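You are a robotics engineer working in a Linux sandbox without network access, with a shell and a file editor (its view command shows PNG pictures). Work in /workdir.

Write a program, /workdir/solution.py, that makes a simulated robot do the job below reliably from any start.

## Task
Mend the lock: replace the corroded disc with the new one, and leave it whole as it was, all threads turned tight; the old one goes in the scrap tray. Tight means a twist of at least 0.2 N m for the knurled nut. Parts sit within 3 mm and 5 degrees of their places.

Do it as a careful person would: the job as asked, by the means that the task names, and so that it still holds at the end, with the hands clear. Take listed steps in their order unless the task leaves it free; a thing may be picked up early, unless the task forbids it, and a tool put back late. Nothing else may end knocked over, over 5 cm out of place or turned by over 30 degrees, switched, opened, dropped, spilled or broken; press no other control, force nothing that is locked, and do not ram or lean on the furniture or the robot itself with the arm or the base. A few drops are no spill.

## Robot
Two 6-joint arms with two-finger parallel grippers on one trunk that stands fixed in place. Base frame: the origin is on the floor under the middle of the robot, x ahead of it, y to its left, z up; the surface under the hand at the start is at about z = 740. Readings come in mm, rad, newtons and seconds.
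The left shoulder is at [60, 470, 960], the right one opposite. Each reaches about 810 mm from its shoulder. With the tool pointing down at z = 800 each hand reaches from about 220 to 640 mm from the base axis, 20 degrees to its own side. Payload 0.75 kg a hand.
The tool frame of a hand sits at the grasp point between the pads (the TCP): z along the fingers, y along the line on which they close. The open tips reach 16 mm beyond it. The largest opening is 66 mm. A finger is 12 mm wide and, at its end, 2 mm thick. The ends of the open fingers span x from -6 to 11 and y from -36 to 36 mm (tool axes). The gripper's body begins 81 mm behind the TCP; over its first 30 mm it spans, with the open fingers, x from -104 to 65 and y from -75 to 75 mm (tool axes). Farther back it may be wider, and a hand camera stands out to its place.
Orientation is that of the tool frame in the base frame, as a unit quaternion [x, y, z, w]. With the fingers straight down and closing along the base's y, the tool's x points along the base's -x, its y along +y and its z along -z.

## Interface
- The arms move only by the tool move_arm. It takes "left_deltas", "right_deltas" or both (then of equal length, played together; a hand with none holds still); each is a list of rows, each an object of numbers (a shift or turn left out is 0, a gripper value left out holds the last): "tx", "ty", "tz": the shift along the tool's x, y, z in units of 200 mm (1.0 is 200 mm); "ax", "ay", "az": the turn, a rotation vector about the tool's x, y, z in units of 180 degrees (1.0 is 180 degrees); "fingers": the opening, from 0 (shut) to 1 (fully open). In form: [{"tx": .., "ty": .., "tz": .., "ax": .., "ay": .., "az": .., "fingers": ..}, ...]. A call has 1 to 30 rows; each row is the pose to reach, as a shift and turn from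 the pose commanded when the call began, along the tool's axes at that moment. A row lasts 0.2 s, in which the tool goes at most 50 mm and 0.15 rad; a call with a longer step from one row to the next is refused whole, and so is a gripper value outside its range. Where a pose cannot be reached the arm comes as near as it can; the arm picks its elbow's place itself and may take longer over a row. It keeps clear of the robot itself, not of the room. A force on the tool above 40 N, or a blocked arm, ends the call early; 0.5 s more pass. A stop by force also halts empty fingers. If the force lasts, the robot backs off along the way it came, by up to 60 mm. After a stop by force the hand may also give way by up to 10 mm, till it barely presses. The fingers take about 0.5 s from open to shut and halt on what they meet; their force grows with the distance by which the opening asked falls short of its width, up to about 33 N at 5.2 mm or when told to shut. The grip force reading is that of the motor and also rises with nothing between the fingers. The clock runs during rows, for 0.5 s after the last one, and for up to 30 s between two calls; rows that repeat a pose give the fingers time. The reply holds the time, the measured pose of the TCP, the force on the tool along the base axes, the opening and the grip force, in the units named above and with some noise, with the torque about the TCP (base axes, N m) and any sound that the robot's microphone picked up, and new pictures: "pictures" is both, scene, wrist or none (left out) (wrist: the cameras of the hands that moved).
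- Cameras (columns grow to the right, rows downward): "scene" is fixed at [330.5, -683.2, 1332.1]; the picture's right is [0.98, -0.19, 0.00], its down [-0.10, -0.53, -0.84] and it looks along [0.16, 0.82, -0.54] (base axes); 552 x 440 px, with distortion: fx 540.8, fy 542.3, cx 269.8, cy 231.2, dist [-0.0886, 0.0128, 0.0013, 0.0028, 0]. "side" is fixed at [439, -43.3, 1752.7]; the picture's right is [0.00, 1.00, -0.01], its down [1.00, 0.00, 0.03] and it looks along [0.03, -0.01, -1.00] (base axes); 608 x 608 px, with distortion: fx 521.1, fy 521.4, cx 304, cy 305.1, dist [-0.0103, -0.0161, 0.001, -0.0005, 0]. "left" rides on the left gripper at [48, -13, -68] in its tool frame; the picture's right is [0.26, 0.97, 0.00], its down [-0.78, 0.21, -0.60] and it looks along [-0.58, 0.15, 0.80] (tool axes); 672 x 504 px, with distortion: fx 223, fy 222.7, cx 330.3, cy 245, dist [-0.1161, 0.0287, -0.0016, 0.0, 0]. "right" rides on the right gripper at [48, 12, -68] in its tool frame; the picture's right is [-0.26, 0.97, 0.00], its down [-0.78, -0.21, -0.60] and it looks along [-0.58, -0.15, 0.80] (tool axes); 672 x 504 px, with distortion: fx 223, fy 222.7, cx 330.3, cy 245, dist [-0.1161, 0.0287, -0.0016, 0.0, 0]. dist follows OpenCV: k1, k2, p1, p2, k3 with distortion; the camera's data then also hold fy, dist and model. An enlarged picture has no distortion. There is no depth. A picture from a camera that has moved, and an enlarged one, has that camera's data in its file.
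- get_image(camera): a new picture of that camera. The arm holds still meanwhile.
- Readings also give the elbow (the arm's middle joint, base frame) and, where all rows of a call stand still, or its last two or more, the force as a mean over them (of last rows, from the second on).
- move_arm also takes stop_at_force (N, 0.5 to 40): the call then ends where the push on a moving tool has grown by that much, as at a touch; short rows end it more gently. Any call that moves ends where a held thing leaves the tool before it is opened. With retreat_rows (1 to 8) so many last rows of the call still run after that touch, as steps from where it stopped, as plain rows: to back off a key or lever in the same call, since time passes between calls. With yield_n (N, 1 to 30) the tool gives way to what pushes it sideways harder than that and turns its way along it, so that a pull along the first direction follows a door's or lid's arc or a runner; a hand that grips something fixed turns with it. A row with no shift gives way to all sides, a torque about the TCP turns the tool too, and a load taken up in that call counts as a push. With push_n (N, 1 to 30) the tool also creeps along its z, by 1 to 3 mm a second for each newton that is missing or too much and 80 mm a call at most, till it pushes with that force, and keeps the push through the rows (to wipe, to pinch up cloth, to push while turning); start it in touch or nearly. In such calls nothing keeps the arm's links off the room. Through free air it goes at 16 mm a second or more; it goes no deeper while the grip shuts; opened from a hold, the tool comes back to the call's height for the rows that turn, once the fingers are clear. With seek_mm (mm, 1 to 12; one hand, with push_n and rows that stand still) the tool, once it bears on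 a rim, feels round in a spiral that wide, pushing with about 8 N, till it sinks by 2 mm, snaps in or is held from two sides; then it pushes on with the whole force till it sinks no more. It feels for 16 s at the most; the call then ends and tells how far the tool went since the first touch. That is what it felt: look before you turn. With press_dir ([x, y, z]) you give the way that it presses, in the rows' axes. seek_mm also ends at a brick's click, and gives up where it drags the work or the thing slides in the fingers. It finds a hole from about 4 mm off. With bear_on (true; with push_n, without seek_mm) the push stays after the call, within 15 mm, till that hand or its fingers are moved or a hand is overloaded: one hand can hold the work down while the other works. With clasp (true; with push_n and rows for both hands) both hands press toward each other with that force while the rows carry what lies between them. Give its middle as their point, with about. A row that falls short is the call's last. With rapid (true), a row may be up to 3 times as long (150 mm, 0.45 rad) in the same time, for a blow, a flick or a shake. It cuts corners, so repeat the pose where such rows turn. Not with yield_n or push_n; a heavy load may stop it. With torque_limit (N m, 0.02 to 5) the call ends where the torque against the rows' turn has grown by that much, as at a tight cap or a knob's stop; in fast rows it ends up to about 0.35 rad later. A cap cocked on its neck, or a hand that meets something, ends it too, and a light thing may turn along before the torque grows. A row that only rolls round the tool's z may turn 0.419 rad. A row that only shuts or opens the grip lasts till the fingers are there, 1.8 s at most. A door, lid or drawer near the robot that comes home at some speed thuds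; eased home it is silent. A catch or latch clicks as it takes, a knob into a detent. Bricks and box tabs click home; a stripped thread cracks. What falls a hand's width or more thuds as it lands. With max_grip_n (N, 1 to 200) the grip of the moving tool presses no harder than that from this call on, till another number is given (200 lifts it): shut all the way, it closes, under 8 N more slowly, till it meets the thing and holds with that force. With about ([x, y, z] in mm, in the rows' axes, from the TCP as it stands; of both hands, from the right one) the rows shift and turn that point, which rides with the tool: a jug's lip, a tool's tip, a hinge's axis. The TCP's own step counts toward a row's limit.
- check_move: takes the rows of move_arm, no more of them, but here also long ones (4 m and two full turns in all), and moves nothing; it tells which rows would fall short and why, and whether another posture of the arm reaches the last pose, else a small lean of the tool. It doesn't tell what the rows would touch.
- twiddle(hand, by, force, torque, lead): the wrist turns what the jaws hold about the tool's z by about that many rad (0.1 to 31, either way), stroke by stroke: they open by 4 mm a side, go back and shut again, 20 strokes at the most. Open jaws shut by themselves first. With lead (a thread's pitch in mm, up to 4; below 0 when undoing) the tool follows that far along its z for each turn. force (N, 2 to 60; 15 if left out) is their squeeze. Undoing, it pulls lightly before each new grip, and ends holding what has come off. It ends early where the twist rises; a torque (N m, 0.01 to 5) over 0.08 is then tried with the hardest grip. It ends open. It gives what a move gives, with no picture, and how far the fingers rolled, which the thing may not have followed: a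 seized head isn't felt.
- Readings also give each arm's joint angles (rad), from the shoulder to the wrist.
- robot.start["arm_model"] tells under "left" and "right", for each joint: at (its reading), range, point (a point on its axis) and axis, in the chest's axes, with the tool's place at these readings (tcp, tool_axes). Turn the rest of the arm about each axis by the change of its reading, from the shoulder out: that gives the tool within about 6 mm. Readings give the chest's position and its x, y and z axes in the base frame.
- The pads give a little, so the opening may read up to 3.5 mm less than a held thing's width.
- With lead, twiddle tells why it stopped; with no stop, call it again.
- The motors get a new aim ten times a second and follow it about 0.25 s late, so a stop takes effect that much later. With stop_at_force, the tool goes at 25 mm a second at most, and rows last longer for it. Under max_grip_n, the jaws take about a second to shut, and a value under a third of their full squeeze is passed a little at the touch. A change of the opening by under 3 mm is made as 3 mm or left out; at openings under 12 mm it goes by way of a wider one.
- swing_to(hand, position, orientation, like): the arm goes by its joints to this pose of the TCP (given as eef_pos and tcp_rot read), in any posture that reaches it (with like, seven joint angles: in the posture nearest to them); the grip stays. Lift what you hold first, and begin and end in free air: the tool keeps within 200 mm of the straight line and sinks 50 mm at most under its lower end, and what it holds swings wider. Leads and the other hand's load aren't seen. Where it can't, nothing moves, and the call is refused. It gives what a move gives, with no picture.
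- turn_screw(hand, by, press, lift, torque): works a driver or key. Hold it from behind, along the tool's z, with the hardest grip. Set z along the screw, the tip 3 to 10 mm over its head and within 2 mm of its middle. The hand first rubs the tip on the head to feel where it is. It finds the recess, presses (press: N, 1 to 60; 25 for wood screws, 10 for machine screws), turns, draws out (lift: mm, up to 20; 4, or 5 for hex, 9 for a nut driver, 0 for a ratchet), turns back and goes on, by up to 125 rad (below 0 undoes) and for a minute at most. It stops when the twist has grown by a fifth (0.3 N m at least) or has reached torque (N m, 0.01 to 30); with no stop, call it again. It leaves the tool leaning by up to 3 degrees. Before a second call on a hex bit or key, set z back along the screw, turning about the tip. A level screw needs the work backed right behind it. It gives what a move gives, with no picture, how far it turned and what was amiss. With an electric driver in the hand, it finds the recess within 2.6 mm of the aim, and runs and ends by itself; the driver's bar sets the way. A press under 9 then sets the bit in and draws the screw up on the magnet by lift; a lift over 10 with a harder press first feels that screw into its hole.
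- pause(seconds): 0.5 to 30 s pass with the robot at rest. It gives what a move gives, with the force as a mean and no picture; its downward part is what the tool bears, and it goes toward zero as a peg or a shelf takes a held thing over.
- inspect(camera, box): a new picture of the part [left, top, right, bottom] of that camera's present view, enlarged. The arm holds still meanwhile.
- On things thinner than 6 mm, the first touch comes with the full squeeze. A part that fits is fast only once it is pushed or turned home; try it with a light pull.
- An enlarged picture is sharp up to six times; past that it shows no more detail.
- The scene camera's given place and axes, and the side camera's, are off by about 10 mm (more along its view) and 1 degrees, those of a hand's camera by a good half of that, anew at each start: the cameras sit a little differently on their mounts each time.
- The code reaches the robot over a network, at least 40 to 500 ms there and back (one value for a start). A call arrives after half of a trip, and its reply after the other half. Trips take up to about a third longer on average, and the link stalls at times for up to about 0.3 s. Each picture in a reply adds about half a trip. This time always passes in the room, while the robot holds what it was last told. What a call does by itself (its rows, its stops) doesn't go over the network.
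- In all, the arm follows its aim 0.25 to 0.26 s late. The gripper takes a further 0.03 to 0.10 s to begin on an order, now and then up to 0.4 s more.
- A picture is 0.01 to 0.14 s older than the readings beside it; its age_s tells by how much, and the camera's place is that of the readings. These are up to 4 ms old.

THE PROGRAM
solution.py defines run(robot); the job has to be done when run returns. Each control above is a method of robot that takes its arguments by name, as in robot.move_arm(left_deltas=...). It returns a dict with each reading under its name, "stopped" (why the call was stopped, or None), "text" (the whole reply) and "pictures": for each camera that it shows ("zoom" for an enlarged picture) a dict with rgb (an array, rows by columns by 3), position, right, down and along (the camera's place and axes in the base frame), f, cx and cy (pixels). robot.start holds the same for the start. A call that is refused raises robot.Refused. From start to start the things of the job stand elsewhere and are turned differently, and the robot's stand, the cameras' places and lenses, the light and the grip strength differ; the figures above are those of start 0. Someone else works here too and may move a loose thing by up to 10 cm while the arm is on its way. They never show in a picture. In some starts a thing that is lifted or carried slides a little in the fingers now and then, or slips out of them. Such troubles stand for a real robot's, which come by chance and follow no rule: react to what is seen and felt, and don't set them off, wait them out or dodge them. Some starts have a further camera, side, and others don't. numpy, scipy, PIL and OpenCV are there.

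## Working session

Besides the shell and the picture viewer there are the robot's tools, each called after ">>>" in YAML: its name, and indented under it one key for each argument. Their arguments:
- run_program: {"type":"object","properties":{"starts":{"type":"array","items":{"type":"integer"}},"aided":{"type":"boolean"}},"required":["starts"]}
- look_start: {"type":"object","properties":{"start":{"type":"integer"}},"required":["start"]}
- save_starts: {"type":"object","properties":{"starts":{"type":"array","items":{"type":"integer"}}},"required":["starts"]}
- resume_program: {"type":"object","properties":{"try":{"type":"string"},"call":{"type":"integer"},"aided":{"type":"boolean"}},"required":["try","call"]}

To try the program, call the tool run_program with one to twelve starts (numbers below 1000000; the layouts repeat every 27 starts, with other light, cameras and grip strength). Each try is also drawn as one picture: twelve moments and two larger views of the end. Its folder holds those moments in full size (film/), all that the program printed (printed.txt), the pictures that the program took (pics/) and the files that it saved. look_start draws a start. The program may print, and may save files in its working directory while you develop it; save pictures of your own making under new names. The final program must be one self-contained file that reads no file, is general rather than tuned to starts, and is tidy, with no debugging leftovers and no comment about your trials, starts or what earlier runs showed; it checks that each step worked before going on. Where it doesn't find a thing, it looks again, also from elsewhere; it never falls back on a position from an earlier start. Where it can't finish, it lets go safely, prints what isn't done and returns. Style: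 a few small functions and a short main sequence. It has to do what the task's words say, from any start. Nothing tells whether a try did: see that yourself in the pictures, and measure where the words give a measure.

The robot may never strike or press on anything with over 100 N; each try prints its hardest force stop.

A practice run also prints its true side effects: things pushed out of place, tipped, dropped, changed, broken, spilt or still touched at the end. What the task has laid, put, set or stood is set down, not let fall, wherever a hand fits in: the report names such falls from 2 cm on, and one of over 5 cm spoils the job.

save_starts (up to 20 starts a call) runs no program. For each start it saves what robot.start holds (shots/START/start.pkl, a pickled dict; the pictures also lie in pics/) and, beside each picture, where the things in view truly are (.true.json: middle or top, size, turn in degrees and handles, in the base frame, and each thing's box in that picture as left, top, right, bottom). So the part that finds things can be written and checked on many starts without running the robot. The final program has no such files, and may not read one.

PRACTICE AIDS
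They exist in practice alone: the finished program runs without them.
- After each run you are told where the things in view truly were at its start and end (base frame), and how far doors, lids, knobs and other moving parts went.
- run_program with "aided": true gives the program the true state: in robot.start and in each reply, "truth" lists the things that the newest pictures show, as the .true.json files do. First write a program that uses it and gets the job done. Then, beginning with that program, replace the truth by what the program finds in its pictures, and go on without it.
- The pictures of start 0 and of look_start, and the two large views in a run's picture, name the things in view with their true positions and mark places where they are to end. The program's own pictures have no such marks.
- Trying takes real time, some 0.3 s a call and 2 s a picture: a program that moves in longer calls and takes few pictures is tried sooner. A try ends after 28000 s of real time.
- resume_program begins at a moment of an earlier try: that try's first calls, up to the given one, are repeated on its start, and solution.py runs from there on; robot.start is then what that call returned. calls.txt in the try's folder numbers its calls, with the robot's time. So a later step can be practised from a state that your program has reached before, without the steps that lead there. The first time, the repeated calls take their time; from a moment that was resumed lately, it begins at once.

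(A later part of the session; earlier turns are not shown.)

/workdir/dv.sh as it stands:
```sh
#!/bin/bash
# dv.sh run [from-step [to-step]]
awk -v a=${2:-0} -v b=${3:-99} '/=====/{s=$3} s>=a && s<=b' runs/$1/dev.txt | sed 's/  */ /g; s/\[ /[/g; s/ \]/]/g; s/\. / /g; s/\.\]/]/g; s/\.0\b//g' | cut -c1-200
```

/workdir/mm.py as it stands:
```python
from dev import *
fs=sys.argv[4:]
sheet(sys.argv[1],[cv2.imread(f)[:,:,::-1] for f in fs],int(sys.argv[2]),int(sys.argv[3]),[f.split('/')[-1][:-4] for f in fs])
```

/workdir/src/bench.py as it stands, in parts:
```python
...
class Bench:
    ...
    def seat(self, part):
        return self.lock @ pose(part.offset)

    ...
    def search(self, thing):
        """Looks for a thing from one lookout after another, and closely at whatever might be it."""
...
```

```bash
cd /workdir && ./dv.sh 033_start248 11 11 | head -90
```

```text
[373] ===== 11 screw the nut tight t None real 695
[380] examine nut up 0.86 [-1.1 0.4 -2.1] [-0.6 -0.6 -0] at [339.1 -216.7 737.2] -39.8 T[344 -212 747] z740 y27 t0
[382] examine nut up 0.91 [0.7 -0.5 -0.3] [-1.4 -1.3 -0] at [339.8 -217.1 736.9] -39.8 T[344 -212 747] z740 y27 t0
[383] landed [-0.7 -1.2 -0.3]
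[387] load nut 0.95 1 [0.5 -0.3 0.3] [-2.4 -1.5 -0] w 25.2
[390] sight r 12 0.93 [0.5 -1.6 -0.7] [0.1 -0.2 -0.5]
[393] sight r 0 0.96 [-0.6 1.1 -0] [-1.2 -0.5 0.2]
[394] load nut 0.97 1 [0.1 0.1 -0.2] [0.1 -0.2 0] w 25.2
[394] off seat [-0.2 0.8 25.4] [-1.3 -0.6 0.4] [0 0.5 1.3] T[468 -51 822] z815 y64 t1
[395] hover [0.3 -0.4 -0.7] [1.6 1 1.7]
[398] sight r 0 0.97 [0.2 -0.4 -2.7] [-0.6 0.2 0.2]
[399] load nut 0.92 1 [-0 0 0] [0.1 0.1 -0] w 25.2
[399] off seat [1.6 -0.6 7.6] [-0.3 0.3 0.1] [-0.5 0.6 8.3] T[469 -53 807] z799 y63 t2
[403] stroke 5.6 [-0.4 0.5 -1.2] [-0.2 0.3 -0.6] 16.2 0.02 T[458 -44 808] z789 y-112 t88
[406] TROUBLE the nut slipped out of the right hand
[411] sight r 12 0.53 [-1.4 1.9 4.2] [0.9 -0.2 -0.2]
[413] sight r 0 0.59 [1.1 -0.6 -2.2] [-0.2 0.3 0.2]
[414] examine nut up 0.13 [-6.2 5.8 5.3] [-0.1 0.2 -0] at [458.1 -49.4 800.6] 0.6 T[470 -67 803] z785 y-79 t90
[418] candidate nut 0.58 [458 -114] was [464.3 -55.2]
[419] examine nut side 0.41 [1.9 14.8 -2.4] [-1 0.4 139.2] at [459.9 -99.2 736.9] 139.9 T[470 -67 803] z785 y-79 t90
[419] candidate nut 0.41 [476 -68] was [464.3 -55.2]
[420] examine nut side 0.84 [-15.6 1.1 -1.1] [-0.2 0.1 -168.4] at [460.4 -66.9 787.7] -167.8 T[470 -67 803] z785 y-79 t90
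[420] grasp nut right 2.9 12 0.15
[424] examine nut side 0.81 [3.6 -4 -0.7] [0.1 -0.3 -0.5] at [464 -70.9 787] -168.3 T[470 -67 803] z785 y-79 t90
[426] examine nut side 0.8 [0.6 0.8 -0.6] [0.1 -0.2 -0.5] at [464.6 -70.1 786.4] -168.8 T[470 -67 803] z785 y-79 t90
[427] landed [-1.2 -1.4 -1.2]
[428] TROUBLE the fingers did not close on the nut
[433] candidate nut 0.66 [458 -114] was [464.6 -70.1]
[434] examine nut side 0.4 [-0.7 13.3 -3.3] [0.5 -0.2 117.3] at [457.3 -100.7 736.1] -51.5 T[470 -67 803] z785 y-80 t90
[434] candidate nut 0.4 [462 -66] was [464.6 -70.1]
[435] examine nut side 0.82 [-1.8 -0.5 -0.3] [0.1 -0.1 0.6] at [460.2 -66.5 788.5] -168.2 T[470 -67 803] z785 y-80 t90
[435] grasp nut right 2.7 12 0.15
[439] examine nut side 0.78 [4 -3.6 -1.3] [0.1 -0.3 -0.6] at [464.3 -70.1 787.2] -168.8 T[470 -67 803] z785 y-80 t90
[441] examine nut side 0.78 [0.4 0.2 -0.8] [0 -0.3 -0.4] at [464.6 -69.9 786.5] -169.2 T[470 -67 803] z785 y-80 t90
[442] landed [-0.3 -0.6 0.6]
[446] load nut 0.98 1 [0.9 0.2 -0.5] [0 0.1 0.5] w 25.2
[446] park nut 2.1 (array([304 , -240 , 739.3]), np.float64(-60))
[453] set down nut [-1.2 -0.1 -1.4] [0.7 -1.1 9.5]
[460] candidate nut 0.65 [300 -242] was [302.8 -240.1]
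[461] examine nut side 0.78 [-5 1 -3.5] [0.1 -0 2.9] at [295 -241 735.8] -56.7 T[304 -242 753] z735 y32 t90
[465] examine nut side 0.57 [19.1 7 6.8] [1 0.7 -2.7] at [314.1 -233.9 742.6] -59.3 T[304 -242 753] z735 y32 t90
[467] examine nut side 0.84 [1.3 -0.8 1.4] [-1.6 -0.8 -1.3] at [315.4 -234.7 744] -60.6 T[304 -242 753] z735 y32 t90
[468] landed [-0.9 -0.2 0.2]
[472] load nut 0.94 1 [0.6 -0.7 -1.1] [-2 -1.2 -0.6] w 24.8
[472] park nut 2.9 (array([340 , -228 , 739.3]), np.float64(-40))
[482] set down nut [1.3 0.3 -6.9] [-4.7 -6 11.5]
[489] candidate nut 0.95 [344 -208] was [341.3 -227.7]
[490] examine nut up 0.83 [-1.7 -0 -0.3] [0.3 -0.2 -0] at [342.3 -208 739] -39.9 T[351 -209 747] z740 y122 t0
[494] examine nut up 0.96 [3.6 -6.8 -2.5] [-1.6 -0.7 0] at [345.9 -214.8 736.5] -39.9 T[351 -209 747] z740 y122 t0
[496] examine nut up 0.88 [0.8 0.4 -1] [-2.1 -1.5 -0] at [346.7 -214.4 735.6] -39.9 T[351 -209 747] z740 y122 t0
[498] landed [0.2 -0.8 -1.1]
[502] load nut 0.95 1 [1.1 -0.1 0.2] [-1.4 -1.9 -0] w 24.8
[505] sight r 12 0.85 [-1.1 -1.1 1.7] [0.8 -0.9 -0.2]
[508] sight r 0 0.85 [0.4 -0.1 -0] [-0.2 -0.6 0.1]
[509] load nut 1 1 [0.1 0.1 -0.1] [0.1 -0.1 0] w 24.8
[509] off seat [1.1 -0.7 26.2] [-0.1 -0.6 0.2] [0.7 1.4 2.3] T[470 -53 822] z814 y153 t2
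[510] hover [-1.4 -1.2 -2.2] [-2.1 -2.9 0.7]
[512] sight r 0 0.87 [-0.3 -0.7 0.5] [0.4 -0.6 0.1]
[513] load nut 0.96 1 [0.1 0.1 -0.1] [0.2 -0.1 0] w 24.8
[513] off seat [-0.5 -1.3 11.9] [0.5 -0.3 0.3] [-3.5 -1.8 4.6] T[469 -53 807] z799 y153 t3
[516] sight r 0 0.86 [0.3 1 -0.2] [-1.1 0.2 -0.2]
[517] load nut 0.96 1 [-0.1 -0.1 0.1] [-0.1 0.1 -0] w 24.8
[517] off seat [0.9 1 26.5] [-1.4 0.2 0] [1 0.9 1.5] T[470 -52 822] z814 y153 t3
[518] hover [0.2 0.4 -0.4] [7.3 6.8 -1.6]
[524] sight r 0 0.81 [-0 -0.1 -3.9] [-0 -0.2 -0.1]
[525] load nut 0.91 1 [0 0.1 -0.1] [0.2 0 0] w 24.8
[525] off seat [3.4 2.1 8] [0.8 -1.1 0.1] [5.6 5.7 2.8] T[472 -50 807] z799 y153 t3
[529] TROUBLE the nut slipped out of the right hand
[534] sight r 12 0.62 [2.7 0.9 2.9] [0.1 3.1 0.1]
[536] sight r 0 0.66 [0.3 -0.2 0.7] [0.9 1 0.4]
[537] examine nut up 0.19 [-2.7 7.1 3.2] [-0.2 -0.3 0] at [461.6 -48.1 798.5] 0.6 T[486 -59 803] z785 y-30 t90
[541] candidate nut 0.6 [452 -112] was [464.3 -55.2]
[542] examine nut side 0.39 [-4.1 12.2 -3.8] [-0.1 -0.2 -45.3] at [447.9 -99.8 735.5] -44.6 T[486 -59 803] z785 y-30 t90
[542] candidate nut 0.43 [476 -58] was [464.3 -55.2]
[543] examine nut side 0.85 [-5 1.3 -1.8] [-0.8 -0.4 -118.3] at [471 -56.7 787] -117.7 T[486 -59 803] z785 y-30 t90
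[543] grasp nut right 1.4 62 0.15
[547] examine nut side 0.85 [12 -4.3 2.7] [-0.5 0.3 -1] at [482.9 -61 789.7] -118.6 T[486 -59 803] z785 y-30 t90
[547] grasp nut left inf -119 0.4
[547] TROUBLE no hand gets at the nut
[552] candidate nut 0.57 [452 -114] was [482.9 -61]
[553] examine nut side 0.48 [0.6 12.2 0.1] [1.3 -1.6 -43.5] at [452.6 -101.8 739.5] -162.1 T[486 -59 803] z785 y-30 t90
[553] candidate nut 0.45 [478 -54] was [482.9 -61]
[554] examine nut side 0.84 [-6.1 -1.8 -3.6] [-0.5 0.2 -0.3] at [471.9 -55.8 785.2] -118.9 T[486 -59 803] z785 y-30 t90
[554] grasp nut right 1.6 61 0.2
[558] examine nut side 0.83 [11.9 -5.4 4.3] [-0.6 0.4 0.1] at [483.8 -61.2 789.5] -118.8 T[486 -59 803] z785 y-30 t90
[558] grasp nut left inf -119 0.4
[558] TROUBLE no hand gets at the nut
[563] candidate nut 0.57 [452 -114] was [483.8 -61.2]
[564] examine nut side 0.39 [-3.4 6.4 2.6] [-0.5 0.4 -29] at [448.6 -107.6 742] -147.9 T[486 -59 803] z785 y-30 t90
[564] candidate nut 0.43 [480 -60] was [483.8 -61.2]
```

```bash
cd /workdir && ls runs | tail -70 | tr '\n' ' '; echo; cat an46.py; cat var.txt; cat an32.py
```

```text
021_start120 021_start121 021_start123 021_start124 022_start200 022_start201 023_start0 023_start1 023_start2 024_start0 025_start0 025_start1 025_start2 025_start3 025_start4 025_start5 026_start3 027_start200 027_start201 027_start202 027_start203 027_start204 027_start205 027_start206 027_start207 028_start208 028_start209 028_start210 028_start211 028_start212 028_start213 028_start214 028_start215 028_start216 028_start217 028_start218 028_start219 029_start213 030_start220 030_start221 030_start222 030_start223 030_start224 030_start225 030_start226 030_start227 030_start228 030_start229 030_start230 030_start231 032_start233 032_start234 032_start236 032_start237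 032_start238 032_start239 032_start240 032_start241 033_start248 033_start249 033_start250 033_start251 033_start252 033_start253 033_start255 033_start256 033_start257 033_start259 033_start262 033_start265 
# replay sights of the put_on steps under variants; error of the held part's place against the truth
import pickle,time,sys,os,json,glob,re
from multiprocessing import Pool
src=open('solution.py').read(); import an25; os.chdir('/tmp')
VAR=eval(open('/workdir/var.txt').read())
def job(a):
    run,step,name=a; s=src
    for x,y in VAR[name]: assert x in s,x; s=s.replace(x,y)
    G={}; exec(compile(s,'solution','exec'),G); np=G['np']; G['NOTE_SIGHT']=lambda b,h,v,T,sh,m,r:shares.append(sh); shares=[]
    class R: start=pickle.load(open(f'/workdir/runs/{run}/start.pkl','rb')); last=start; Refused=KeyError
    S=pickle.load(open(f'/workdir/runs/{run}/states.pkl','rb'))
    if step not in S: return []
    G['RESUME']=(run,step); b=G['Bench'](R); G['STEP'](b,step,[('x',)]*20)
    part={9:b.new_disc,11:b.nut,12:b.knobs[0],13:b.knobs[1],14:b.knobs[2]}[step]
    os.chdir('/workdir'); L=an25.looks(run); os.chdir('/tmp'); log=pickle.load(open(f'/workdir/runs/{run}/log.pkl','rb')); out=[]; cur=-1; done=set()
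    cov=[t for e in log for t in (e['truth'] or []) if t['name']=='lock cover' and 'centre' in t and abs(t['centre'][2]-781)<1.5]
    true=np.mean([t['centre'] for t in cov],0)+(0,part.offset[1],0)
    for l in open(f'/workdir/runs/{run}/dev.txt'):
        if '=====' in l: cur=int(l.split()[2])
        if cur!=step: continue
        if 'TROUBLE' in l or 'CHECK' in l: break
        c=int(l[1:l.find(']')])
        if '  sight' in l and c not in done and L[c]['part']:
            done.add(c); e=L[c]; h=b.hands[e['side']=='right']; h.read,h.mount,h.opening,h.load,h.part=e['read'],e['mount'],e['opening'],e['load'],part
            h.look=lambda *a:G['View'](an25.load('/workdir/'+e['f']))
            try: b.sight(h,part,l.split()[3]=='12')
            except G['Trouble']: pass
        if 'off seat' in l:
            ld=next(x['load'] for x in log if x['call']>c); off=G['gap'](b.seat(part),h.truly(L[c]['read'])@ld)
            t=re.search(r'T\[([^\]]*)\] z([\d.]+)',l)
            if t: T=np.array(t.group(1).split(),float); out.append((*(off[:2]-(T-true)[:2]),off[2]-(float(t.group(2))-740-part.offset[2]),off[2],shares[-1],h.side=='left'))
    return out
if __name__=='__main__':
    import numpy as np; np.set_printoptions(precision=2,suppress=True,linewidth=200)
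    runs=[os.path.basename(r) for r in sorted(glob.glob(f'/workdir/runs/{sys.argv[1]}_*'))]
    for steps in eval(sys.argv[2]):
        for name in VAR:
            with Pool(2) as p: A=np.array(sum(p.map(job,[(r,s,name) for r in runs for s in steps]),[]))
            for lab,m in (('high',A[:,3]>18),('low',A[:,3]<=18)):
                B=A[m]; print(steps,name,lab,len(B),'mean',B[:,:3].mean(0),'rms',np.sqrt((B[:,:3]**2).mean(0)),'max',np.abs(B[:,:3]).max(0),'share',B[:,4].min().round(2))
{ 'wood+outline':[("[WOOD_BULK] + solids[1:]","solids+[Solid(drum((3, 49.6), (3, 58.5), (2, 60), y=STUD, count=16), (0,1), 0.4)]")]}
import re,glob,sys
for r in sorted(glob.glob(f'runs/{sys.argv[1]}_*')):
    last=ex=None; out=[]; n=0; step=0
    for l in open(r+'/dev.txt'):
        if '=====' in l: step=int(l.split()[2]); n=0
        g=re.findall(r'\[([^\]]*)\]',l)
        if 'off seat' in l: last=(float(g[2].split()[2]),re.search(r' y(-?[\d.]+) t',l)); 
        if 'hover' in l: n+=1
        if 'examine' in l: ex=re.search(r' y(-?[\d.]+) t',l)
        if 'CHECK' in l:
            k=l.split('CHECK ')[1].split()[0]; m=float(l.split(']')[2].split()[0])
            T=lambda x:'?' if x is None else round(float(x.group(1))+90)
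            out.append(f"{k}x{n} {last[0]:.1f}/{T(last[1])}>{m:.1f}/{T(ex)}" if k in('knob','new') else f'{k}x{n}'); n=0
    print(r[-3:],' | '.join(out))
```

```bash
cd /workdir && cat src/edges.py src/marks.py
```

```text
ANY, WARM, COOL, DARK, BRIGHT, DULL = (0, 0), (1, 0), (-1, 0), (0, -1), (0, 1), (-1, -0.3)


def line(start, end, spacing, cue):
    """Points along an edge: place, direction, and how the inside differs (warmth, brightness)."""
    length = np.linalg.norm(end - start)
    count = max(1, round(length / spacing))
    share = (np.arange(count)[:, None] + 0.5) / count
    return np.c_[start + share * (end - start), np.tile([*(end - start) / length, *cue], (count, 1))]


class Solid:
    """A convex body. It hides what lies behind it and, given a cue, lends its outline to a fit."""

    def __init__(self, corners, cue=None, spacing=2.0, opaque=True):
        self.corners, self.cue, self.spacing, self.opaque = np.array(corners, float), cue, spacing, opaque
        hull = ConvexHull(self.corners)
        self.planes = np.unique(hull.equations.round(6), axis=0)
        self.facets, self.top = hull.equations, self.corners[:, 2].max()
        self.seams = np.array([(a, b, *np.delete(hull.simplices[a], k))
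                               for a, others in enumerate(hull.neighbors) for k, b in enumerate(others) if a < b])

    def outline(self, eye):
        facing = self.facets[:, :3] @ eye + self.facets[:, 3] > 0
        edges = [np.zeros((0, 8))]
        for _, _, i, j in self.seams[facing[self.seams[:, 0]] != facing[self.seams[:, 1]]]:
            a, b = self.corners[i], self.corners[j]
            if np.cross(a - eye, b - eye) @ (self.corners.mean(0) - eye) < 0:
                a, b = b, a
            edges.append(line(a, b, self.spacing, self.cue))
        return np.vstack(edges)

    def distance(self, points):
        return (points @ self.planes[:, :3].T + self.planes[:, 3]).max(1).min()

    def hides(self, eye, points):
        slope = (points - eye) @ self.planes[:, :3].T
        cross = -(self.planes[:, :3] @ eye + self.planes[:, 3]) / np.where(np.abs(slope) < 1e-9, 1e-9, slope)
        enter = np.where(slope < 0, cross, 0).max(1)
        leave = np.where(slope >= 0, cross, np.inf).min(1)
        return (enter < leave) & (enter < 1 - 0.3 / np.linalg.norm(points - eye, axis=1))


def block(half_x, half_y, *levels):
    """Corners of a box; a level is a height, or a height and how far the sides are drawn in there."""
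    levels = [level if np.ndim(level) else (level, 0) for level in levels]
    return [(a * (half_x - inset), b * (half_y - inset), z) for a in (-1, 1) for b in (-1, 1) for z, inset in levels]


def drum(*rings, y=0.0, count=40):
    """Corners of a turned part from its rings (radius, height)."""
    angles = np.arange(count) * 2 * np.pi / count
    return [(r * np.cos(a), y + r * np.sin(a), z) for r, z in rings for a in angles]


def hidden(points, others):
    """Which points (camera's frame) lie behind other things, each given as (solids, pose)."""
    blocked = np.zeros(len(points), bool)
    for solids, seen in others:
        back = inverse(seen)
        for solid in solids:
            if solid.opaque:
                blocked |= solid.hides(back[:3, 3], carried(back, points))
    return blocked


def outline(solids, seen, others=()):
    """The edges of a thing that show in this pose, in the thing's frame."""
    eye = inverse(seen)[:3, 3]
    edges = []
    for solid in solids:
        if solid.cue is not None:
            own = solid.outline(eye)
            rest = [([other for other in solids if other is not solid], seen), *others]
            points = carried(seen, own[:, :3])
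            edges.append(own[~hidden(points, rest) & (points[:, 2] > 10)])
    return np.vstack(edges)


def across(view, seen, edges):
    """Where edges lie in the picture, and the direction out of the thing."""
    spots = view.pixels(carried(seen, edges[:, :3]))
    along = unit(view.pixels(carried(seen, edges[:, :3] + 0.1 * edges[:, 3:6])) - spots)
    return spots, along[:, ::-1] * [1, -1]


def agreement(inner, outer, cues):
    """From -1 to 1: how well the colours on the two sides of edges differ in the way of their cues."""
    def traits(tone):
        return np.stack([(tone[..., 0] - tone[..., 2]) / tone.sum(-1) * 25, np.log(tone.sum(-1)) * 5], -1)

    change = traits(inner) - traits(outer)
    told = np.abs(cues).sum(-1) > 0
    return np.clip(np.where(told, (change * cues).sum(-1), np.abs(change).sum(-1)), -1, 1)


def edge_offsets(view, spots, normals, cues, reach):
    """How far out from each spot the nearest edge of the right kind lies, and how clear it is."""
    steps = np.arange(-reach - 3, reach + 4.0)
    tracks = spots[:, None] + steps[None, :, None] * normals[:, None]
    sideways = normals[:, None, ::-1] * [1, -1]
    profile = sum(view.sample(tracks + k * sideways) for k in (-2.0, 0.0, 2.0)) / 3
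    change = np.linalg.norm(profile[:, 3:-1] - profile[:, 1:-3], axis=2) / 2
    before, here, after = change[:, :-2], change[:, 1:-1], change[:, 2:]
    clear = np.maximum(agreement(profile[:, :-6], profile[:, 6:], cues[:, None]), 0) * np.minimum(here / 5, 1)
    clear *= (here >= before) & (here > after) & (clear > 0.15)
    best = (clear * here ** 0.25 * np.exp(-(steps[3:-3] / reach) ** 2)).argmax(1)
    a, b, c, clear = (values[np.arange(len(spots)), best] for values in (before, here, after, clear))
    return steps[3:-3][best] + np.clip(0.5 * (a - c) / np.minimum(a - 2 * b + c, -1e-6), -0.5, 0.5), clear


def edge_matches(view, seen, edges, reach):
    """Rows of: point on the thing, pixel that it should lie on, direction in which that counts, trust."""
    spots, normals = across(view, seen, edges)
    shown = view.shows(spots, 5)
    if not shown.any():
        return np.zeros((0, 8))
    edges, spots, normals = edges[shown], spots[shown], normals[shown]
    offsets, clear = edge_offsets(view, spots, normals, edges[:, 6:], reach)
    return np.c_[edges[:, :3], spots + offsets[:, None] * normals, normals, clear]


def misses(view, seen, matches):
    return ((view.pixels(carried(seen, matches[:, :3])) - matches[:, 3:5]) * matches[:, 5:7]).sum(1)


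def fit(view, start, match, leeway, reaches, pivot=(0, 0, 0)):
    """Move a thing's pose (in the camera's frame) till it lies on what match(pose, reach) finds.

    leeway says how far the start may be wrong (mm and rad, about the pivot, along the thing's axes).
    Returns the pose and the share of the thing's features that were found where they belong.
    """
    def moved(step):
        return start @ pose(pivot) @ nudge(step) @ pose(np.negative(pivot))

    step, share, firmness = np.zeros(6), 0.0, np.array(leeway, float) ** -2
    for reach in reaches:
        matches = match(moved(step), reach)
        if len(matches) < 10:
            return start, 0.0
        miss, scale = misses(view, moved(step), matches), max(0.7, reach / 3)
        slopes = np.array([(misses(view, moved(step + probe), matches) - miss) / probe.max()
                           for probe in np.diag([1e-2] * 3 + [1e-4] * 3)]).T
        change = np.zeros(6)
        for widen in (3, 2, 1.5, 1, 1, 1, 1, 1):
            weight = matches[:, 7] / (1 + ((miss + slopes @ change) / (widen * scale)) ** 2) ** 2 / (2 * scale ** 2)
            change = -np.linalg.solve(slopes.T @ (slopes * weight[:, None]) + np.diag(firmness),
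                                      slopes.T @ (weight * miss) + firmness * step)
        step = step + change
        share = np.mean((matches[:, 7] > 0) & (np.abs(misses(view, moved(step), matches)) < 1.5))
    return moved(step), share


def best_shift(view, start, edges, shifts, width):
    """The pose, of these shifts along the thing's axes, at which its edges agree best with the picture."""
    if len(edges) < 10:
        return start, 0.0
    edges = edges[::1 + len(edges) // 200]
    _, normals = across(view, start, edges)
    spots = view.pixels(carried(start, edges[:, :3]) + (shifts @ start[:3, :3].T)[:, None])
    merit = agreement(view.sample(spots - width * normals), view.sample(spots + width * normals), edges[:, 6:])
    merit = (merit * view.shows(spots)).mean(1)
    return start @ pose(shifts[merit.argmax()]), merit.max()


def lattice(reach, spacing):
    spans = [np.arange(-(r // spacing), r // spacing + 1) * spacing for r in reach]
    return np.stack(np.meshgrid(*spans, indexing="ij"), -1).reshape(-1, 3)


SPINDLES = (72.0, 26.0, -20.0)
STUD = -74.0
NUMERALS = np.array([(x, y + spindle, area) for spindle in SPINDLES for x, y, area in
                     ((18.0, 0.15, 14.0), (6.05, -17.2, 25.5), (-14.1, -12.05, 25.8), (-16.0, 8.95, 26.2))])


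def flattened(view, seen, half_x, half_y, height, scale):
    """The picture as it would look from straight above, on a level plane of the thing."""
    x, y = np.meshgrid(np.arange(-half_x, half_x, 1 / scale), np.arange(-half_y, half_y, 1 / scale), indexing="ij")
    points = np.stack([x, y, np.full_like(x, height)], -1)
    spots = view.pixels(carried(seen, points))
    return view.sample(spots, view.rgb).astype(np.float32), points, view.shows(spots)


def numeral_matches(view, seen, height, others, reach):
    """Matches for the white numerals on the cover, whose top lies at this height."""
    flat, points, shown = flattened(view, seen, 36, 110, height, 4)
    pale = flat.min(2)
    ground = cv2.morphologyEx(pale, cv2.MORPH_OPEN, np.ones((17, 17), np.uint8))
    peak = cv2.dilate(pale, np.ones((13, 13), np.uint8))
    ink = (pale > (ground + peak) / 2) & (peak > ground + 35) & (peak > 1.5 * ground) & shown
    _, _, stats, middles = cv2.connectedComponentsWithStats(ink.astype(np.uint8))
    middles, areas = middles[1:, ::-1] / 4 + points[0, 0, :2], stats[1:, 4] / 16
    patches = carried(seen, [(x + a, y + b, height) for x, y, _ in NUMERALS for a in (-4, 0, 4) for b in (-3, 0, 3)])
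    clear = (~hidden(patches, others) & view.shows(view.pixels(patches), 4)).reshape(len(NUMERALS), -1).all(1)
    offsets = middles[None] - NUMERALS[:, None, :2]
    alike = np.abs(np.log(areas[None] / NUMERALS[:, 2:])) < 0.5
    printed, found = np.nonzero(alike & clear[:, None] & (np.linalg.norm(offsets, axis=2) < reach))
    offsets = offsets[printed, found]
    apart = np.linalg.norm(offsets[:, None] - offsets, axis=2)
    votes = np.exp(-(apart / 3) ** 2).sum(1) - np.linalg.norm(offsets, axis=1) / 50
    return np.array([(*NUMERALS[printed[k], :2], height, *view.pixels(carried(seen, [*middles[found[k]], height])),
                      *direction, 12.0)
                     for k in range(len(votes)) if apart[votes.argmax(), k] < 4
                     for direction in np.eye(2)]).reshape(-1, 8)


def finger_edges(opening):
    """The outline of both fingertips in the hand's frame, whose origin lies midway between the tips."""
    edges = []
    for side in (-1, 1):
        near, far, outer = np.array([(5, 0, 0), (-4.9, 0, 0), (5, 1.55, 0)])
        corners = [far + [-6.4, 1.66, -18], far, near, outer, outer + [3.5, 8.0, -18]]
        corners = [(corner + [0, opening / 2 + 0.1, 0]) * [1, side, 1] for corner in corners]
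        edges += [line(*(corners[k], corners[k + 1])[::side], 0.8, DARK) for k in (0, 1, 3)]
    return np.vstack(edges)


FINGERS = [Solid([(x, side * y, z) for z, xs, ys in ((1, (6, -6), (-0.7, 3)), (-74, (21, -33), (3, 38)))
                  for x in xs for y in ys]) for side in (-1, 1)]


def fingers_in_view(hand, opening):
    """The fingers as things that hide others; hand is the hand's pose in the camera's frame."""
    return [([finger], hand @ pose((0, side * opening / 2, 0))) for finger, side in zip(FINGERS, (-1, 1))]
```

```bash
cd /workdir && cat > an48.py <<'E'
# off-seat readings against the truth, for the nut or knobs
import re,glob,sys,numpy as np
np.set_printoptions(precision=1,suppress=True,linewidth=200)
steps=eval(sys.argv[2]); seat={11:790,9:773,12:791,13:791,14:791}
for r in sorted(glob.glob(f'runs/{sys.argv[1]}_*')):
    step=0; out=[]; corr=0
    for l in open(r+'/dev.txt'):
        if '=====' in l: step=int(l.split()[2])
        if step not in steps: continue
        g=re.findall(r'\[([^\]]*)\]',l)
        if '  sight' in l: corr=float(g[1].split()[2])
        if 'press' in l and '=====' not in l and (not out or out[-1]!='P'): out.append('P')
        if 'TROUBLE' in l: out.append('!!')
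        if 'CHECK' in l: out.append('|')
        if 'off seat' in l:
            t=re.search(r'T\[([^\]]*)\] z([\d.]+) y\S+ t(\S+)',l); o=np.array(g[1].split(),float)
            if t and o[2]<20: out.append(f"{o[2]:.1f}({corr:+.1f})/{float(t.group(2))-seat[step]:.0f}r{np.linalg.norm(o[:2]):.1f}t{float(t.group(3)):.0f}")
    print(r[5:],' '.join(out))
E
python3 an48.py 030 "[11]"; echo; python3 an48.py 033 "[11]"
```

```text
030_start220 10.9(-0.3)/10r1.8t1 6.9(-0.1)/6r1.7t0 |
030_start221 
030_start222 5.7(-0.1)/6r0.7t0 |
030_start223 6.8(+0.6)/6r0.5t0 |
030_start224 7.2(+1.9)/6r0.3t0 |
030_start225 4.9(-0.9)/6r0.9t0 |
030_start226 6.5(+1.3)/6r0.7t0 |
030_start227 8.5(-4.0)/7r4.3t8 !! !! !! !! !! !!
030_start228 10.4(-0.2)/9r0.9t1 7.0(+2.3)/6r0.4t0 |
030_start229 9.3(-2.0)/10r2.1t1 9.1(-1.4)/10r4.8t1 5.1(+0.5)/6r1.0t0 |
030_start230 8.7(-0.0)/9r3.5t2 4.8(+0.1)/6r1.2t0 |
030_start231 8.8(-3.5)/9r2.8t3 8.8(-3.5)/9r1.3t3 8.8(-3.4)/9r1.8t3 8.8(-3.3)/9r1.9t3 8.8(-3.8)/9r1.1t3 4.7(-3.9)/6r1.7t0 |

033_start248 7.6(-2.7)/9r1.7t2 !! !! 11.9(+0.5)/9r1.4t3 8.0(-3.9)/9r4.0t3 !! !! !! !!
033_start249 5.8(+0.2)/6r1.1t0 |
033_start250 10.8(+0.8)/9r1.2t1 10.9(+0.9)/9r1.3t2 6.5(+0.1)/6r0.9t0 |
033_start251 12.9(+2.7)/9r2.5t3 10.6(-0.3)/9r3.6t5 12.5(-0.6)/10r3.5t6 12.1(+1.3)/8r2.8t5 11.9(+1.6)/8r2.4t4 12.7(+1.9)/9r2.2t4 12.9(+2.1)/8r0.9t5 12.8(+2.1)/8r0.9t5 12.2(+3.1)/8r1.6t5 !! 8.1(+2.6)/6r0.8t0 |
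033_start252 8.4(-0.3)/9r2.9t3 !! !! !! !! !! !!
033_start253 11.3(+1.4)/9r1.0t2 11.2(+0.9)/9r1.6t2 8.0(+1.5)/6r1.3t0 |
033_start255 6.1(+0.0)/6r0.5t0 |
033_start256 12.0(+0.7)/9r1.8t4 12.2(-0.3)/8r2.5t6 12.2(+0.2)/8r1.3t6 11.5(-0.2)/8r1.1t6 12.1(+1.0)/8r1.0t5 9.0(+0.0)/5r1.1t6 P 8.6(-0.0)/6r1.4t5 9.8(+0.6)/5r1.0t6 P 9.3(+0.2)/5r1.3t5 10.6(-1.3)/8r3.9t7 10.2(-2.1)/8r1.8t7 !! 12.2(+0.6)/9r3.9t3 12.1(+0.8)/9r2.4t5 9.0(+1.0)/6r0.9t5 P 8.0(-0.2)/6r0.6t0 |
033_start257 11.9(+0.4)/9r1.7t4 12.2(+2.7)/8r2.8t5 11.8(+1.9)/8r1.6t5 10.9(+1.0)/8r0.9t5 11.6(+2.3)/8r2.1t4 11.5(+1.7)/8r0.8t5 11.7(+1.7)/8r1.8t5 11.7(+1.9)/8r1.4t4 11.4(+1.7)/8r0.9t5 !! 12.0(+2.5)/9r4.5t4 7.8(+0.2)/6r0.3t0 |
033_start259 
033_start262 7.4(+1.8)/6r0.9t0 |
033_start265 6.5(+0.3)/9r1.3t3 !! !! !! !! !! !!
```

```bash
cd /workdir && grep -l "seek_mm" src/*.py old/* bak/*/* 2>/dev/null; grep -l "push_n" src/*.py old/* 2>/dev/null; grep -l -i "seek" runs/*/calls.txt | head; ls bak old
```

```text
src/e10.py
src/e11.py
bak/src_028/e10.py
bak/src_028/e11.py
bak/src_030/e10.py
bak/src_030/e11.py
src/e10.py
src/e11.py
src/e14.py
bak:
src_028
src_030
src_033

old:
src1
src2
```

```bash
cd /workdir && ./dv.sh 033_start257 11 11 | head -64; ls runs/033_start257 | grep "^d0[34]" | tr '\n' ' '
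```

```text
[346] ===== 11 screw the nut tight t None real 704
[353] examine nut up 0.91 [-1.5 0.5 0.2] [-0.2 0.7 -0] at [338.4 -182 741.1] -41.3 T[342 -181 747] z740 y33 t0
[355] examine nut up 0.88 [0.8 -0.4 -0.1] [-0.4 0.5 -0] at [339.2 -182.4 741] -41.3 T[342 -181 747] z740 y33 t0
[357] landed [-0.2 -0.2 -0.8]
[361] load nut 0.99 1 [1.1 0.2 -0] [-0.5 0.6 0] w 25
[364] sight r 12 0.91 [2.3 1.3 -1.6] [-1.2 0.5 -0]
[367] sight r 0 0.77 [0.4 0.3 1.5] [0 1.7 0]
[368] load nut 0.96 1 [-0.1 -0 0] [0 0.1 -0] w 25
[368] off seat [-2.5 0.3 29.7] [0.3 1.8 -0.2] [1 1.3 1.8] T[463 -53 825] z817 y72 t2
[369] hover [0.8 0.3 0.9] [1.6 1.4 1.1]
[372] sight r 0 0.72 [-1.1 -0.6 0.4] [0.2 0.9 0]
[373] load nut 0.97 1 [0.1 0.1 -0.1] [0.3 0 -0] w 25
[373] off seat [-1.5 0.8 11.9] [0.7 0.9 -0.1] [-1.6 -2.2 6.1] T[464 -52 807] z799 y72 t4
[376] sight r 0 0.76 [2 0.8 -2.3] [-0.4 -0.3 -0.1]
[377] load nut 0.99 1 [-0 -0.1 0.1] [-0.3 -0.1 -0] w 25
[377] off seat [2.3 1.1 25] [-0.7 -0.5 -0] [0.1 0.7 1.8] T[466 -52 823] z814 y72 t5
[378] hover [-1 0.7 -0.3] [1 1.3 1.1]
[381] sight r 0 0.7 [-1.9 -0.6 2.7] [0.3 1.2 0.1]
[382] load nut 0.96 1 [0 0.2 -0.1] [0.4 0 -0] w 25
[382] off seat [-2.8 -0.1 12.2] [0.8 1 -0.1] [0.6 0 8.1] T[463 -53 807] z798 y72 t5
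[385] sight r 0 0.71 [2.2 0.8 -2.1] [-0.5 -0.3 -0.1]
[386] load nut 0.99 1 [-0 -0.1 0] [-0.3 -0.1 -0] w 25
[386] off seat [1.3 1.8 23.4] [-0.7 -0.4 -0.3] [-0.2 -0.2 0.3] T[465 -51 820] z812 y72 t5
[387] hover [-0.7 -0.6 -1.9] [1.4 1.6 1.3]
[390] sight r 0 0.71 [-2 -0.8 1.9] [0.2 0.4 0.1]
[391] load nut 0.93 1 [0 0.1 -0] [0.3 0.1 -0] w 25
[391] off seat [-1.6 -0.2 11.8] [0.9 0.4 0.1] [-0.3 1.3 7.1] T[464 -53 807] z798 y73 t5
[394] sight r 0 0.73 [1.7 0.9 -2] [-0.3 -0.7 -0.1]
[395] load nut 0.99 1 [-0 -0.1 0.1] [-0.4 -0.1 -0] w 25
[395] off seat [2.3 1.7 26.3] [-0.5 -0.9 -0] [-3.7 -4.3 0.1] T[466 -51 823] z814 y72 t6
[396] hover [1.4 0 0.3] [0.9 1.6 0.5]
[399] sight r 0 0.72 [-2 -0.4 1] [0.2 -0.2 0.1]
[400] load nut 0.97 1 [0.1 0.1 -0.1] [0.3 -0 0] w 25
[400] off seat [0.9 -0.3 10.9] [1 -0.3 -0.1] [0.4 0.9 7.9] T[466 -53 807] z798 y72 t5
[403] sight r 0 0.81 [1.6 0.2 -1.6] [-0.4 -0.9 -0.1]
[404] load nut 0.99 1 [-0.1 -0.2 0.1] [-0.3 0.1 -0] w 25
[404] off seat [3.4 1.5 28] [-0.3 -1 -0.2] [1.7 1 2.1] T[468 -52 825] z817 y72 t5
[405] hover [-0.7 -1.5 -1.7] [-0.9 -1.3 1]
[408] sight r 0 0.7 [-1.5 -0.5 2.3] [0.4 1.1 0.1]
[409] load nut 0.96 1 [0.1 0.2 -0.1] [0.4 0 -0] w 25
[409] off seat [-2.1 0.1 11.6] [1 1.3 -0.3] [-3 -2.7 6.2] T[463 -53 807] z798 y72 t4
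[412] sight r 0 0.73 [1.9 0.5 -1.6] [-0.3 -0.2 -0.1]
[413] load nut 0.99 1 [-0 -0.1 0.1] [-0.3 -0.1 -0] w 25
[413] off seat [1.6 1.9 24.9] [-0.6 -0.4 -0.2] [0.8 0.6 1.4] T[465 -51 822] z813 y72 t5
[414] hover [-0.1 0.3 -1.6] [0.8 2.2 0.3]
[417] sight r 0 0.72 [-2 -0.4 1.7] [0.3 0.5 0.1]
[418] load nut 0.97 1 [0 0.1 -0] [0.2 0 -0] w 25
[418] off seat [-0.8 0.2 11.5] [0.8 0.3 -0.1] [-0.9 0.3 8.9] T[465 -52 807] z798 y72 t5
[421] sight r 0 0.74 [1.7 0.4 -1.9] [-0.2 -0.8 -0.1]
[422] load nut 1 1 [-0 -0.1 0] [-0.3 -0.1 -0] w 25
[422] off seat [2.5 0.7 25.3] [-0.6 -1 -0.1] [0.2 -0.1 1.4] T[467 -52 822] z813 y72 t5
[423] hover [-0.7 0.8 -1.1] [-1.8 -1.9 1.1]
[426] sight r 0 0.71 [-1.7 -0.5 1.7] [0.4 0.4 0.1]
[427] load nut 0.96 1 [0 0.1 -0] [0.3 0.1 -0] w 25
[427] off seat [-0.6 1.7 11.7] [0.9 0.3 -0.2] [1.2 0.1 8.7] T[465 -51 807] z798 y72 t5
[430] sight r 0 0.75 [1.6 0.4 -1.8] [-0.3 -0.7 -0.1]
[431] load nut 0.99 1 [-0 -0.1 0.1] [-0.3 -0.1 -0] w 25
[431] off seat [2.5 -0.5 26.6] [-0.4 -0.9 0] [0.7 1.5 0.9] T[467 -53 824] z815 y72 t5
[432] hover [0.8 0.2 0.1] [1.1 1.2 1.6]
[435] sight r 0 0.72 [-1.7 -0.4 1.9] [0.3 0.8 0.1]
[436] load nut 0.95 1 [0 0.1 -0.1] [0.3 0 -0] w 25
[436] off seat [-1.4 -0.1 11.7] [0.8 0.8 -0.4] [0.4 0.9 7.7] T[464 -53 807] z798 y72 t4
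[439] sight r 0 0.76 [1.9 0.8 -2] [-0.5 -0.6 -0.1]
[440] load nut 0.99 1 [-0 -0.1 0.1] [-0.3 -0.1 -0] w 25
d0309_046.jpg d0310_047.jpg d0314_048.jpg d0315_049.jpg d0320_050.jpg d0322_051.jpg d0328_052.jpg d0333_053.jpg d0341_054.jpg d0345_055.jpg d0346_056.jpg d0353_057.jpg d0355_058.jpg d0361_059.jpg d0364_060.jpg d0367_061.jpg d0368_062.jpg d0372_063.jpg d0373_064.jpg d0376_065.jpg d0377_066.jpg d0381_067.jpg d0382_068.jpg d0385_069.jpg d0386_070.jpg d0390_071.jpg d0391_072.jpg d0394_073.jpg d0395_074.jpg d0399_075.jpg d0400_076.jpg d0403_077.jpg d0404_078.jpg d0408_079.jpg d0409_080.jpg d0412_081.jpg d0413_082.jpg d0417_083.jpg d0418_084.jpg d0421_085.jpg d0422_086.jpg d0426_087.jpg d0427_088.jpg d0430_089.jpg d0431_090.jpg d0435_091.jpg d0436_092.jpg d0439_093.jpg d0440_094.jpg d0444_095.jpg d0445_096.jpg d0461_097.jpg d0463_098.jpg d0469_099.jpg d0472_100.jpg d0475_101.jpg d0476_102.jpg d0482_103.jpg d0483_104.jpg d0486_105.jpg d0487_106.jpg d0492_107.jpg d0493_108.jpg 
```

```bash
cd /workdir && python3 mm.py v/a.png 3 660 runs/033_start257/d0376_065.jpg runs/033_start257/d0381_067.jpg runs/033_start257/d0382_068.jpg runs/033_start248/d0393_*.jpg runs/033_start248/d0398_*.jpg runs/033_start248/d0524_*.jpg; cat src/e10.py src/e11.py
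```

```text
def run(robot):
    robot=Counting(robot)
    try: main(robot)
    finally: DUMP()
lock=pose([467,22.5,740])
def open_lock(discs):
    S=[WOOD,PLATE,FENCE]
    for y,k in zip(SPINDLES,discs): S+=shifted(PIN,(0,y,0))+(shifted(k.solids[:3],(0,y,33)) if k else [])
    return S
def sight(h,S,y,coarse=False,held=None,numerals=False):
    v=h.look(carried(lock,[(a,y+b,z) for a in(-45,45) for b in(-60,60) for z in (30,68)]).tolist()+carried(h.now,[(a,b,-8) for a in (-18,18) for b in (-18,18)]).tolist(),0); F=h.fingers()+([(held.solids,h.mount@h.load)] if held else []); T=inverse(h.eye)@lock
    if coarse: T,m=best_shift(v,T,outline(S,T,F),lattice([12,12,9],1.5),4)
    def match(T,r): return np.vstack([edge_matches(v,T,outline(S,T,F),r)]+([numeral_matches(v,T,50,[(S[2:],T)]+F,1.5*r)] if numerals else []))
    T,sh=fit(v,T,match,[10]*3+[.06]*3 if coarse else [3]*3+[.015]*3,[14,10,6,4,3] if coarse else [10,6,4,3],(0,y,60))
    old=h.now; h.correct(lock@inverse(T)@h.mount); d=gap(old,h.now); SAY('sight',round(sh,2),d[:3],np.degrees(d[3:]),'at',carried(inverse(lock),h.now[:3,3]))
    DRAW(v,T,match(T,3),f'{sh:.2f}')
def inhand(h,kind,reach=4):
    v=h.look(carried(h.now@h.load,[(a,b,z) for a in (-15,15) for b in (-15,15) for z in (0,15)]),10)
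    T,sh,cl=fit_part(v,h.mount@h.load,kind,h.fingers(),reach,0.04); new=inverse(h.mount)@T; d=gap(h.now@h.load,h.now@new); h.load=new
    P=inverse(lock)@h.now@new; SAY('inhand',round(sh,2),round(cl,2),d[:3],np.degrees(d[3:]),'part',P[:3,3],np.degrees(gap(np.eye(4),P)[3:]),TRUE(h.robot,kind.name,(h.now@new)[:3,3]))
    DRAW(v,T,edge_matches(v,T,outline(kind.solids,T,h.fingers()),3),f'{sh:.2f}')
def where(h,seat): d=gap(seat,h.now@h.load); return np.r_[d[:3],np.degrees(d[3:])]
def fit_cover(h,v,T,coarse,lee):
    S=COVER.solids; F=h.fingers()
    if coarse: T,m=best_shift(v,T,outline(S,T,F),lattice(coarse,1.5),4)
    def match(T,r): return np.vstack([edge_matches(v,T,outline(S,T,F),r),numeral_matches(v,T,18,F,1.5*r)])
    T,sh=fit(v,T,match,lee,[14,10,6,4,3],(0,0,10)); DRAW(v,T,match(T,3),f'{sh:.2f}'); return T,sh
def seek(h,push=8,mm=4):
    h.send([h.aim]*3,push_n=push,seek_mm=mm,press_dir=(h.now[:3,:3].T@-UP).tolist())
    if not h.robot.last['stopped']:
        SAY('NOT STOPPED',h.robot.last['text'][-330:-110]); h.aim=h.joints.copy(); h.move(raised(h.now,50),pace=8,free=False); h.sync()
def locate(h,kind,P,reach=10):
    v=h.look(carried(P,[(a,b,z) for a in (-15-reach,15+reach) for b in (-15-reach,15+reach) for z in (0,15)]),0)
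    T,sh,cl=fit_part(v,inverse(h.eye)@P,kind,h.fingers(),reach,0.03); Q=h.eye@T
    SAY('locate',round(sh,2),round(cl,2),Q[:3,3],np.degrees(gap(np.eye(4),Q)[3:]),TRUE(h.robot,kind.name,Q[:3,3])); DRAW(v,T,edge_matches(v,T,outline(kind.solids,T,h.fingers()),3),f'{sh:.2f}')
    return upright(Q[:3,3],np.arctan2(Q[1,0],Q[0,0]))
def about(point,angle): return pose(point)@upright((0,0,0),angle)@pose(-np.asarray(point))
def main(robot):
    L,R=RESTORE(robot,'012_start0',280,0); h=L
    S=open_lock([GOOD_DISC,OLD_DISC,GOOD_DISC]); seat=lock@pose((0,26,33)); grasp=leaning((0,0,2.5),np.radians(-28),0.2); G=seat@grasp
    h.move(raised(G,50),opening=38); sight(h,S,26,True); h.move(raised(G,25)); sight(h,S,26); VERBOSE[0]=True
    h.move(G,pace=8); sight(h,S,26); h.grip(0); h.load=inverse(h.now)@seat; h.load[1,3]=0; inhand(h,OLD_DISC)
    h.move(raised(h.now,50),pace=6,free=False); S=open_lock([GOOD_DISC,None,GOOD_DISC])
    for off,mode in (((0,0),'plain'),((1.5,0),'plain'),((0,-2.5),'plain'),((2.5,0),'seek'),((-2,2),'seek'),((0,0),'plain')):
        SAY('-----',off,mode); inhand(h,OLD_DISC); sight(h,S,26,held=OLD_DISC)
        G=pose((*off,0))@seat@inverse(h.load)
        h.move(raised(G,31),pace=8); SAY('above',where(h,seat)); sight(h,S,26,held=OLD_DISC); SAY('above',where(h,seat))
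        if mode=='plain':
            h.move(raised(G,20),pace=3,free=False); SAY('down',where(h,seat),TRUE(robot,'corroded'))
            if where(h,seat)[2]<23: h.move(raised(G,-2),pace=5,free=False); SAY('home',where(h,seat),TRUE(robot,'corroded'))
        else:
            down=(h.now[:3,:3].T@-UP).tolist()
            h.send([h.aim]*3,push_n=8,seek_mm=4,press_dir=down); SAY(robot.last['text'][:420]); SAY('seek',where(h,seat),TRUE(robot,'corroded')); h.aim=h.joints.copy()
            h.send([h.aim]*3); SAY('still',where(h,seat))
        a=raised(h.now@h.load,0); a[2,3]=seat[2,3]+50; h.move(a@inverse(h.load),pace=8,free=False); SAY('up',where(h,seat),'asked',gap(seat,a)[:3])
```

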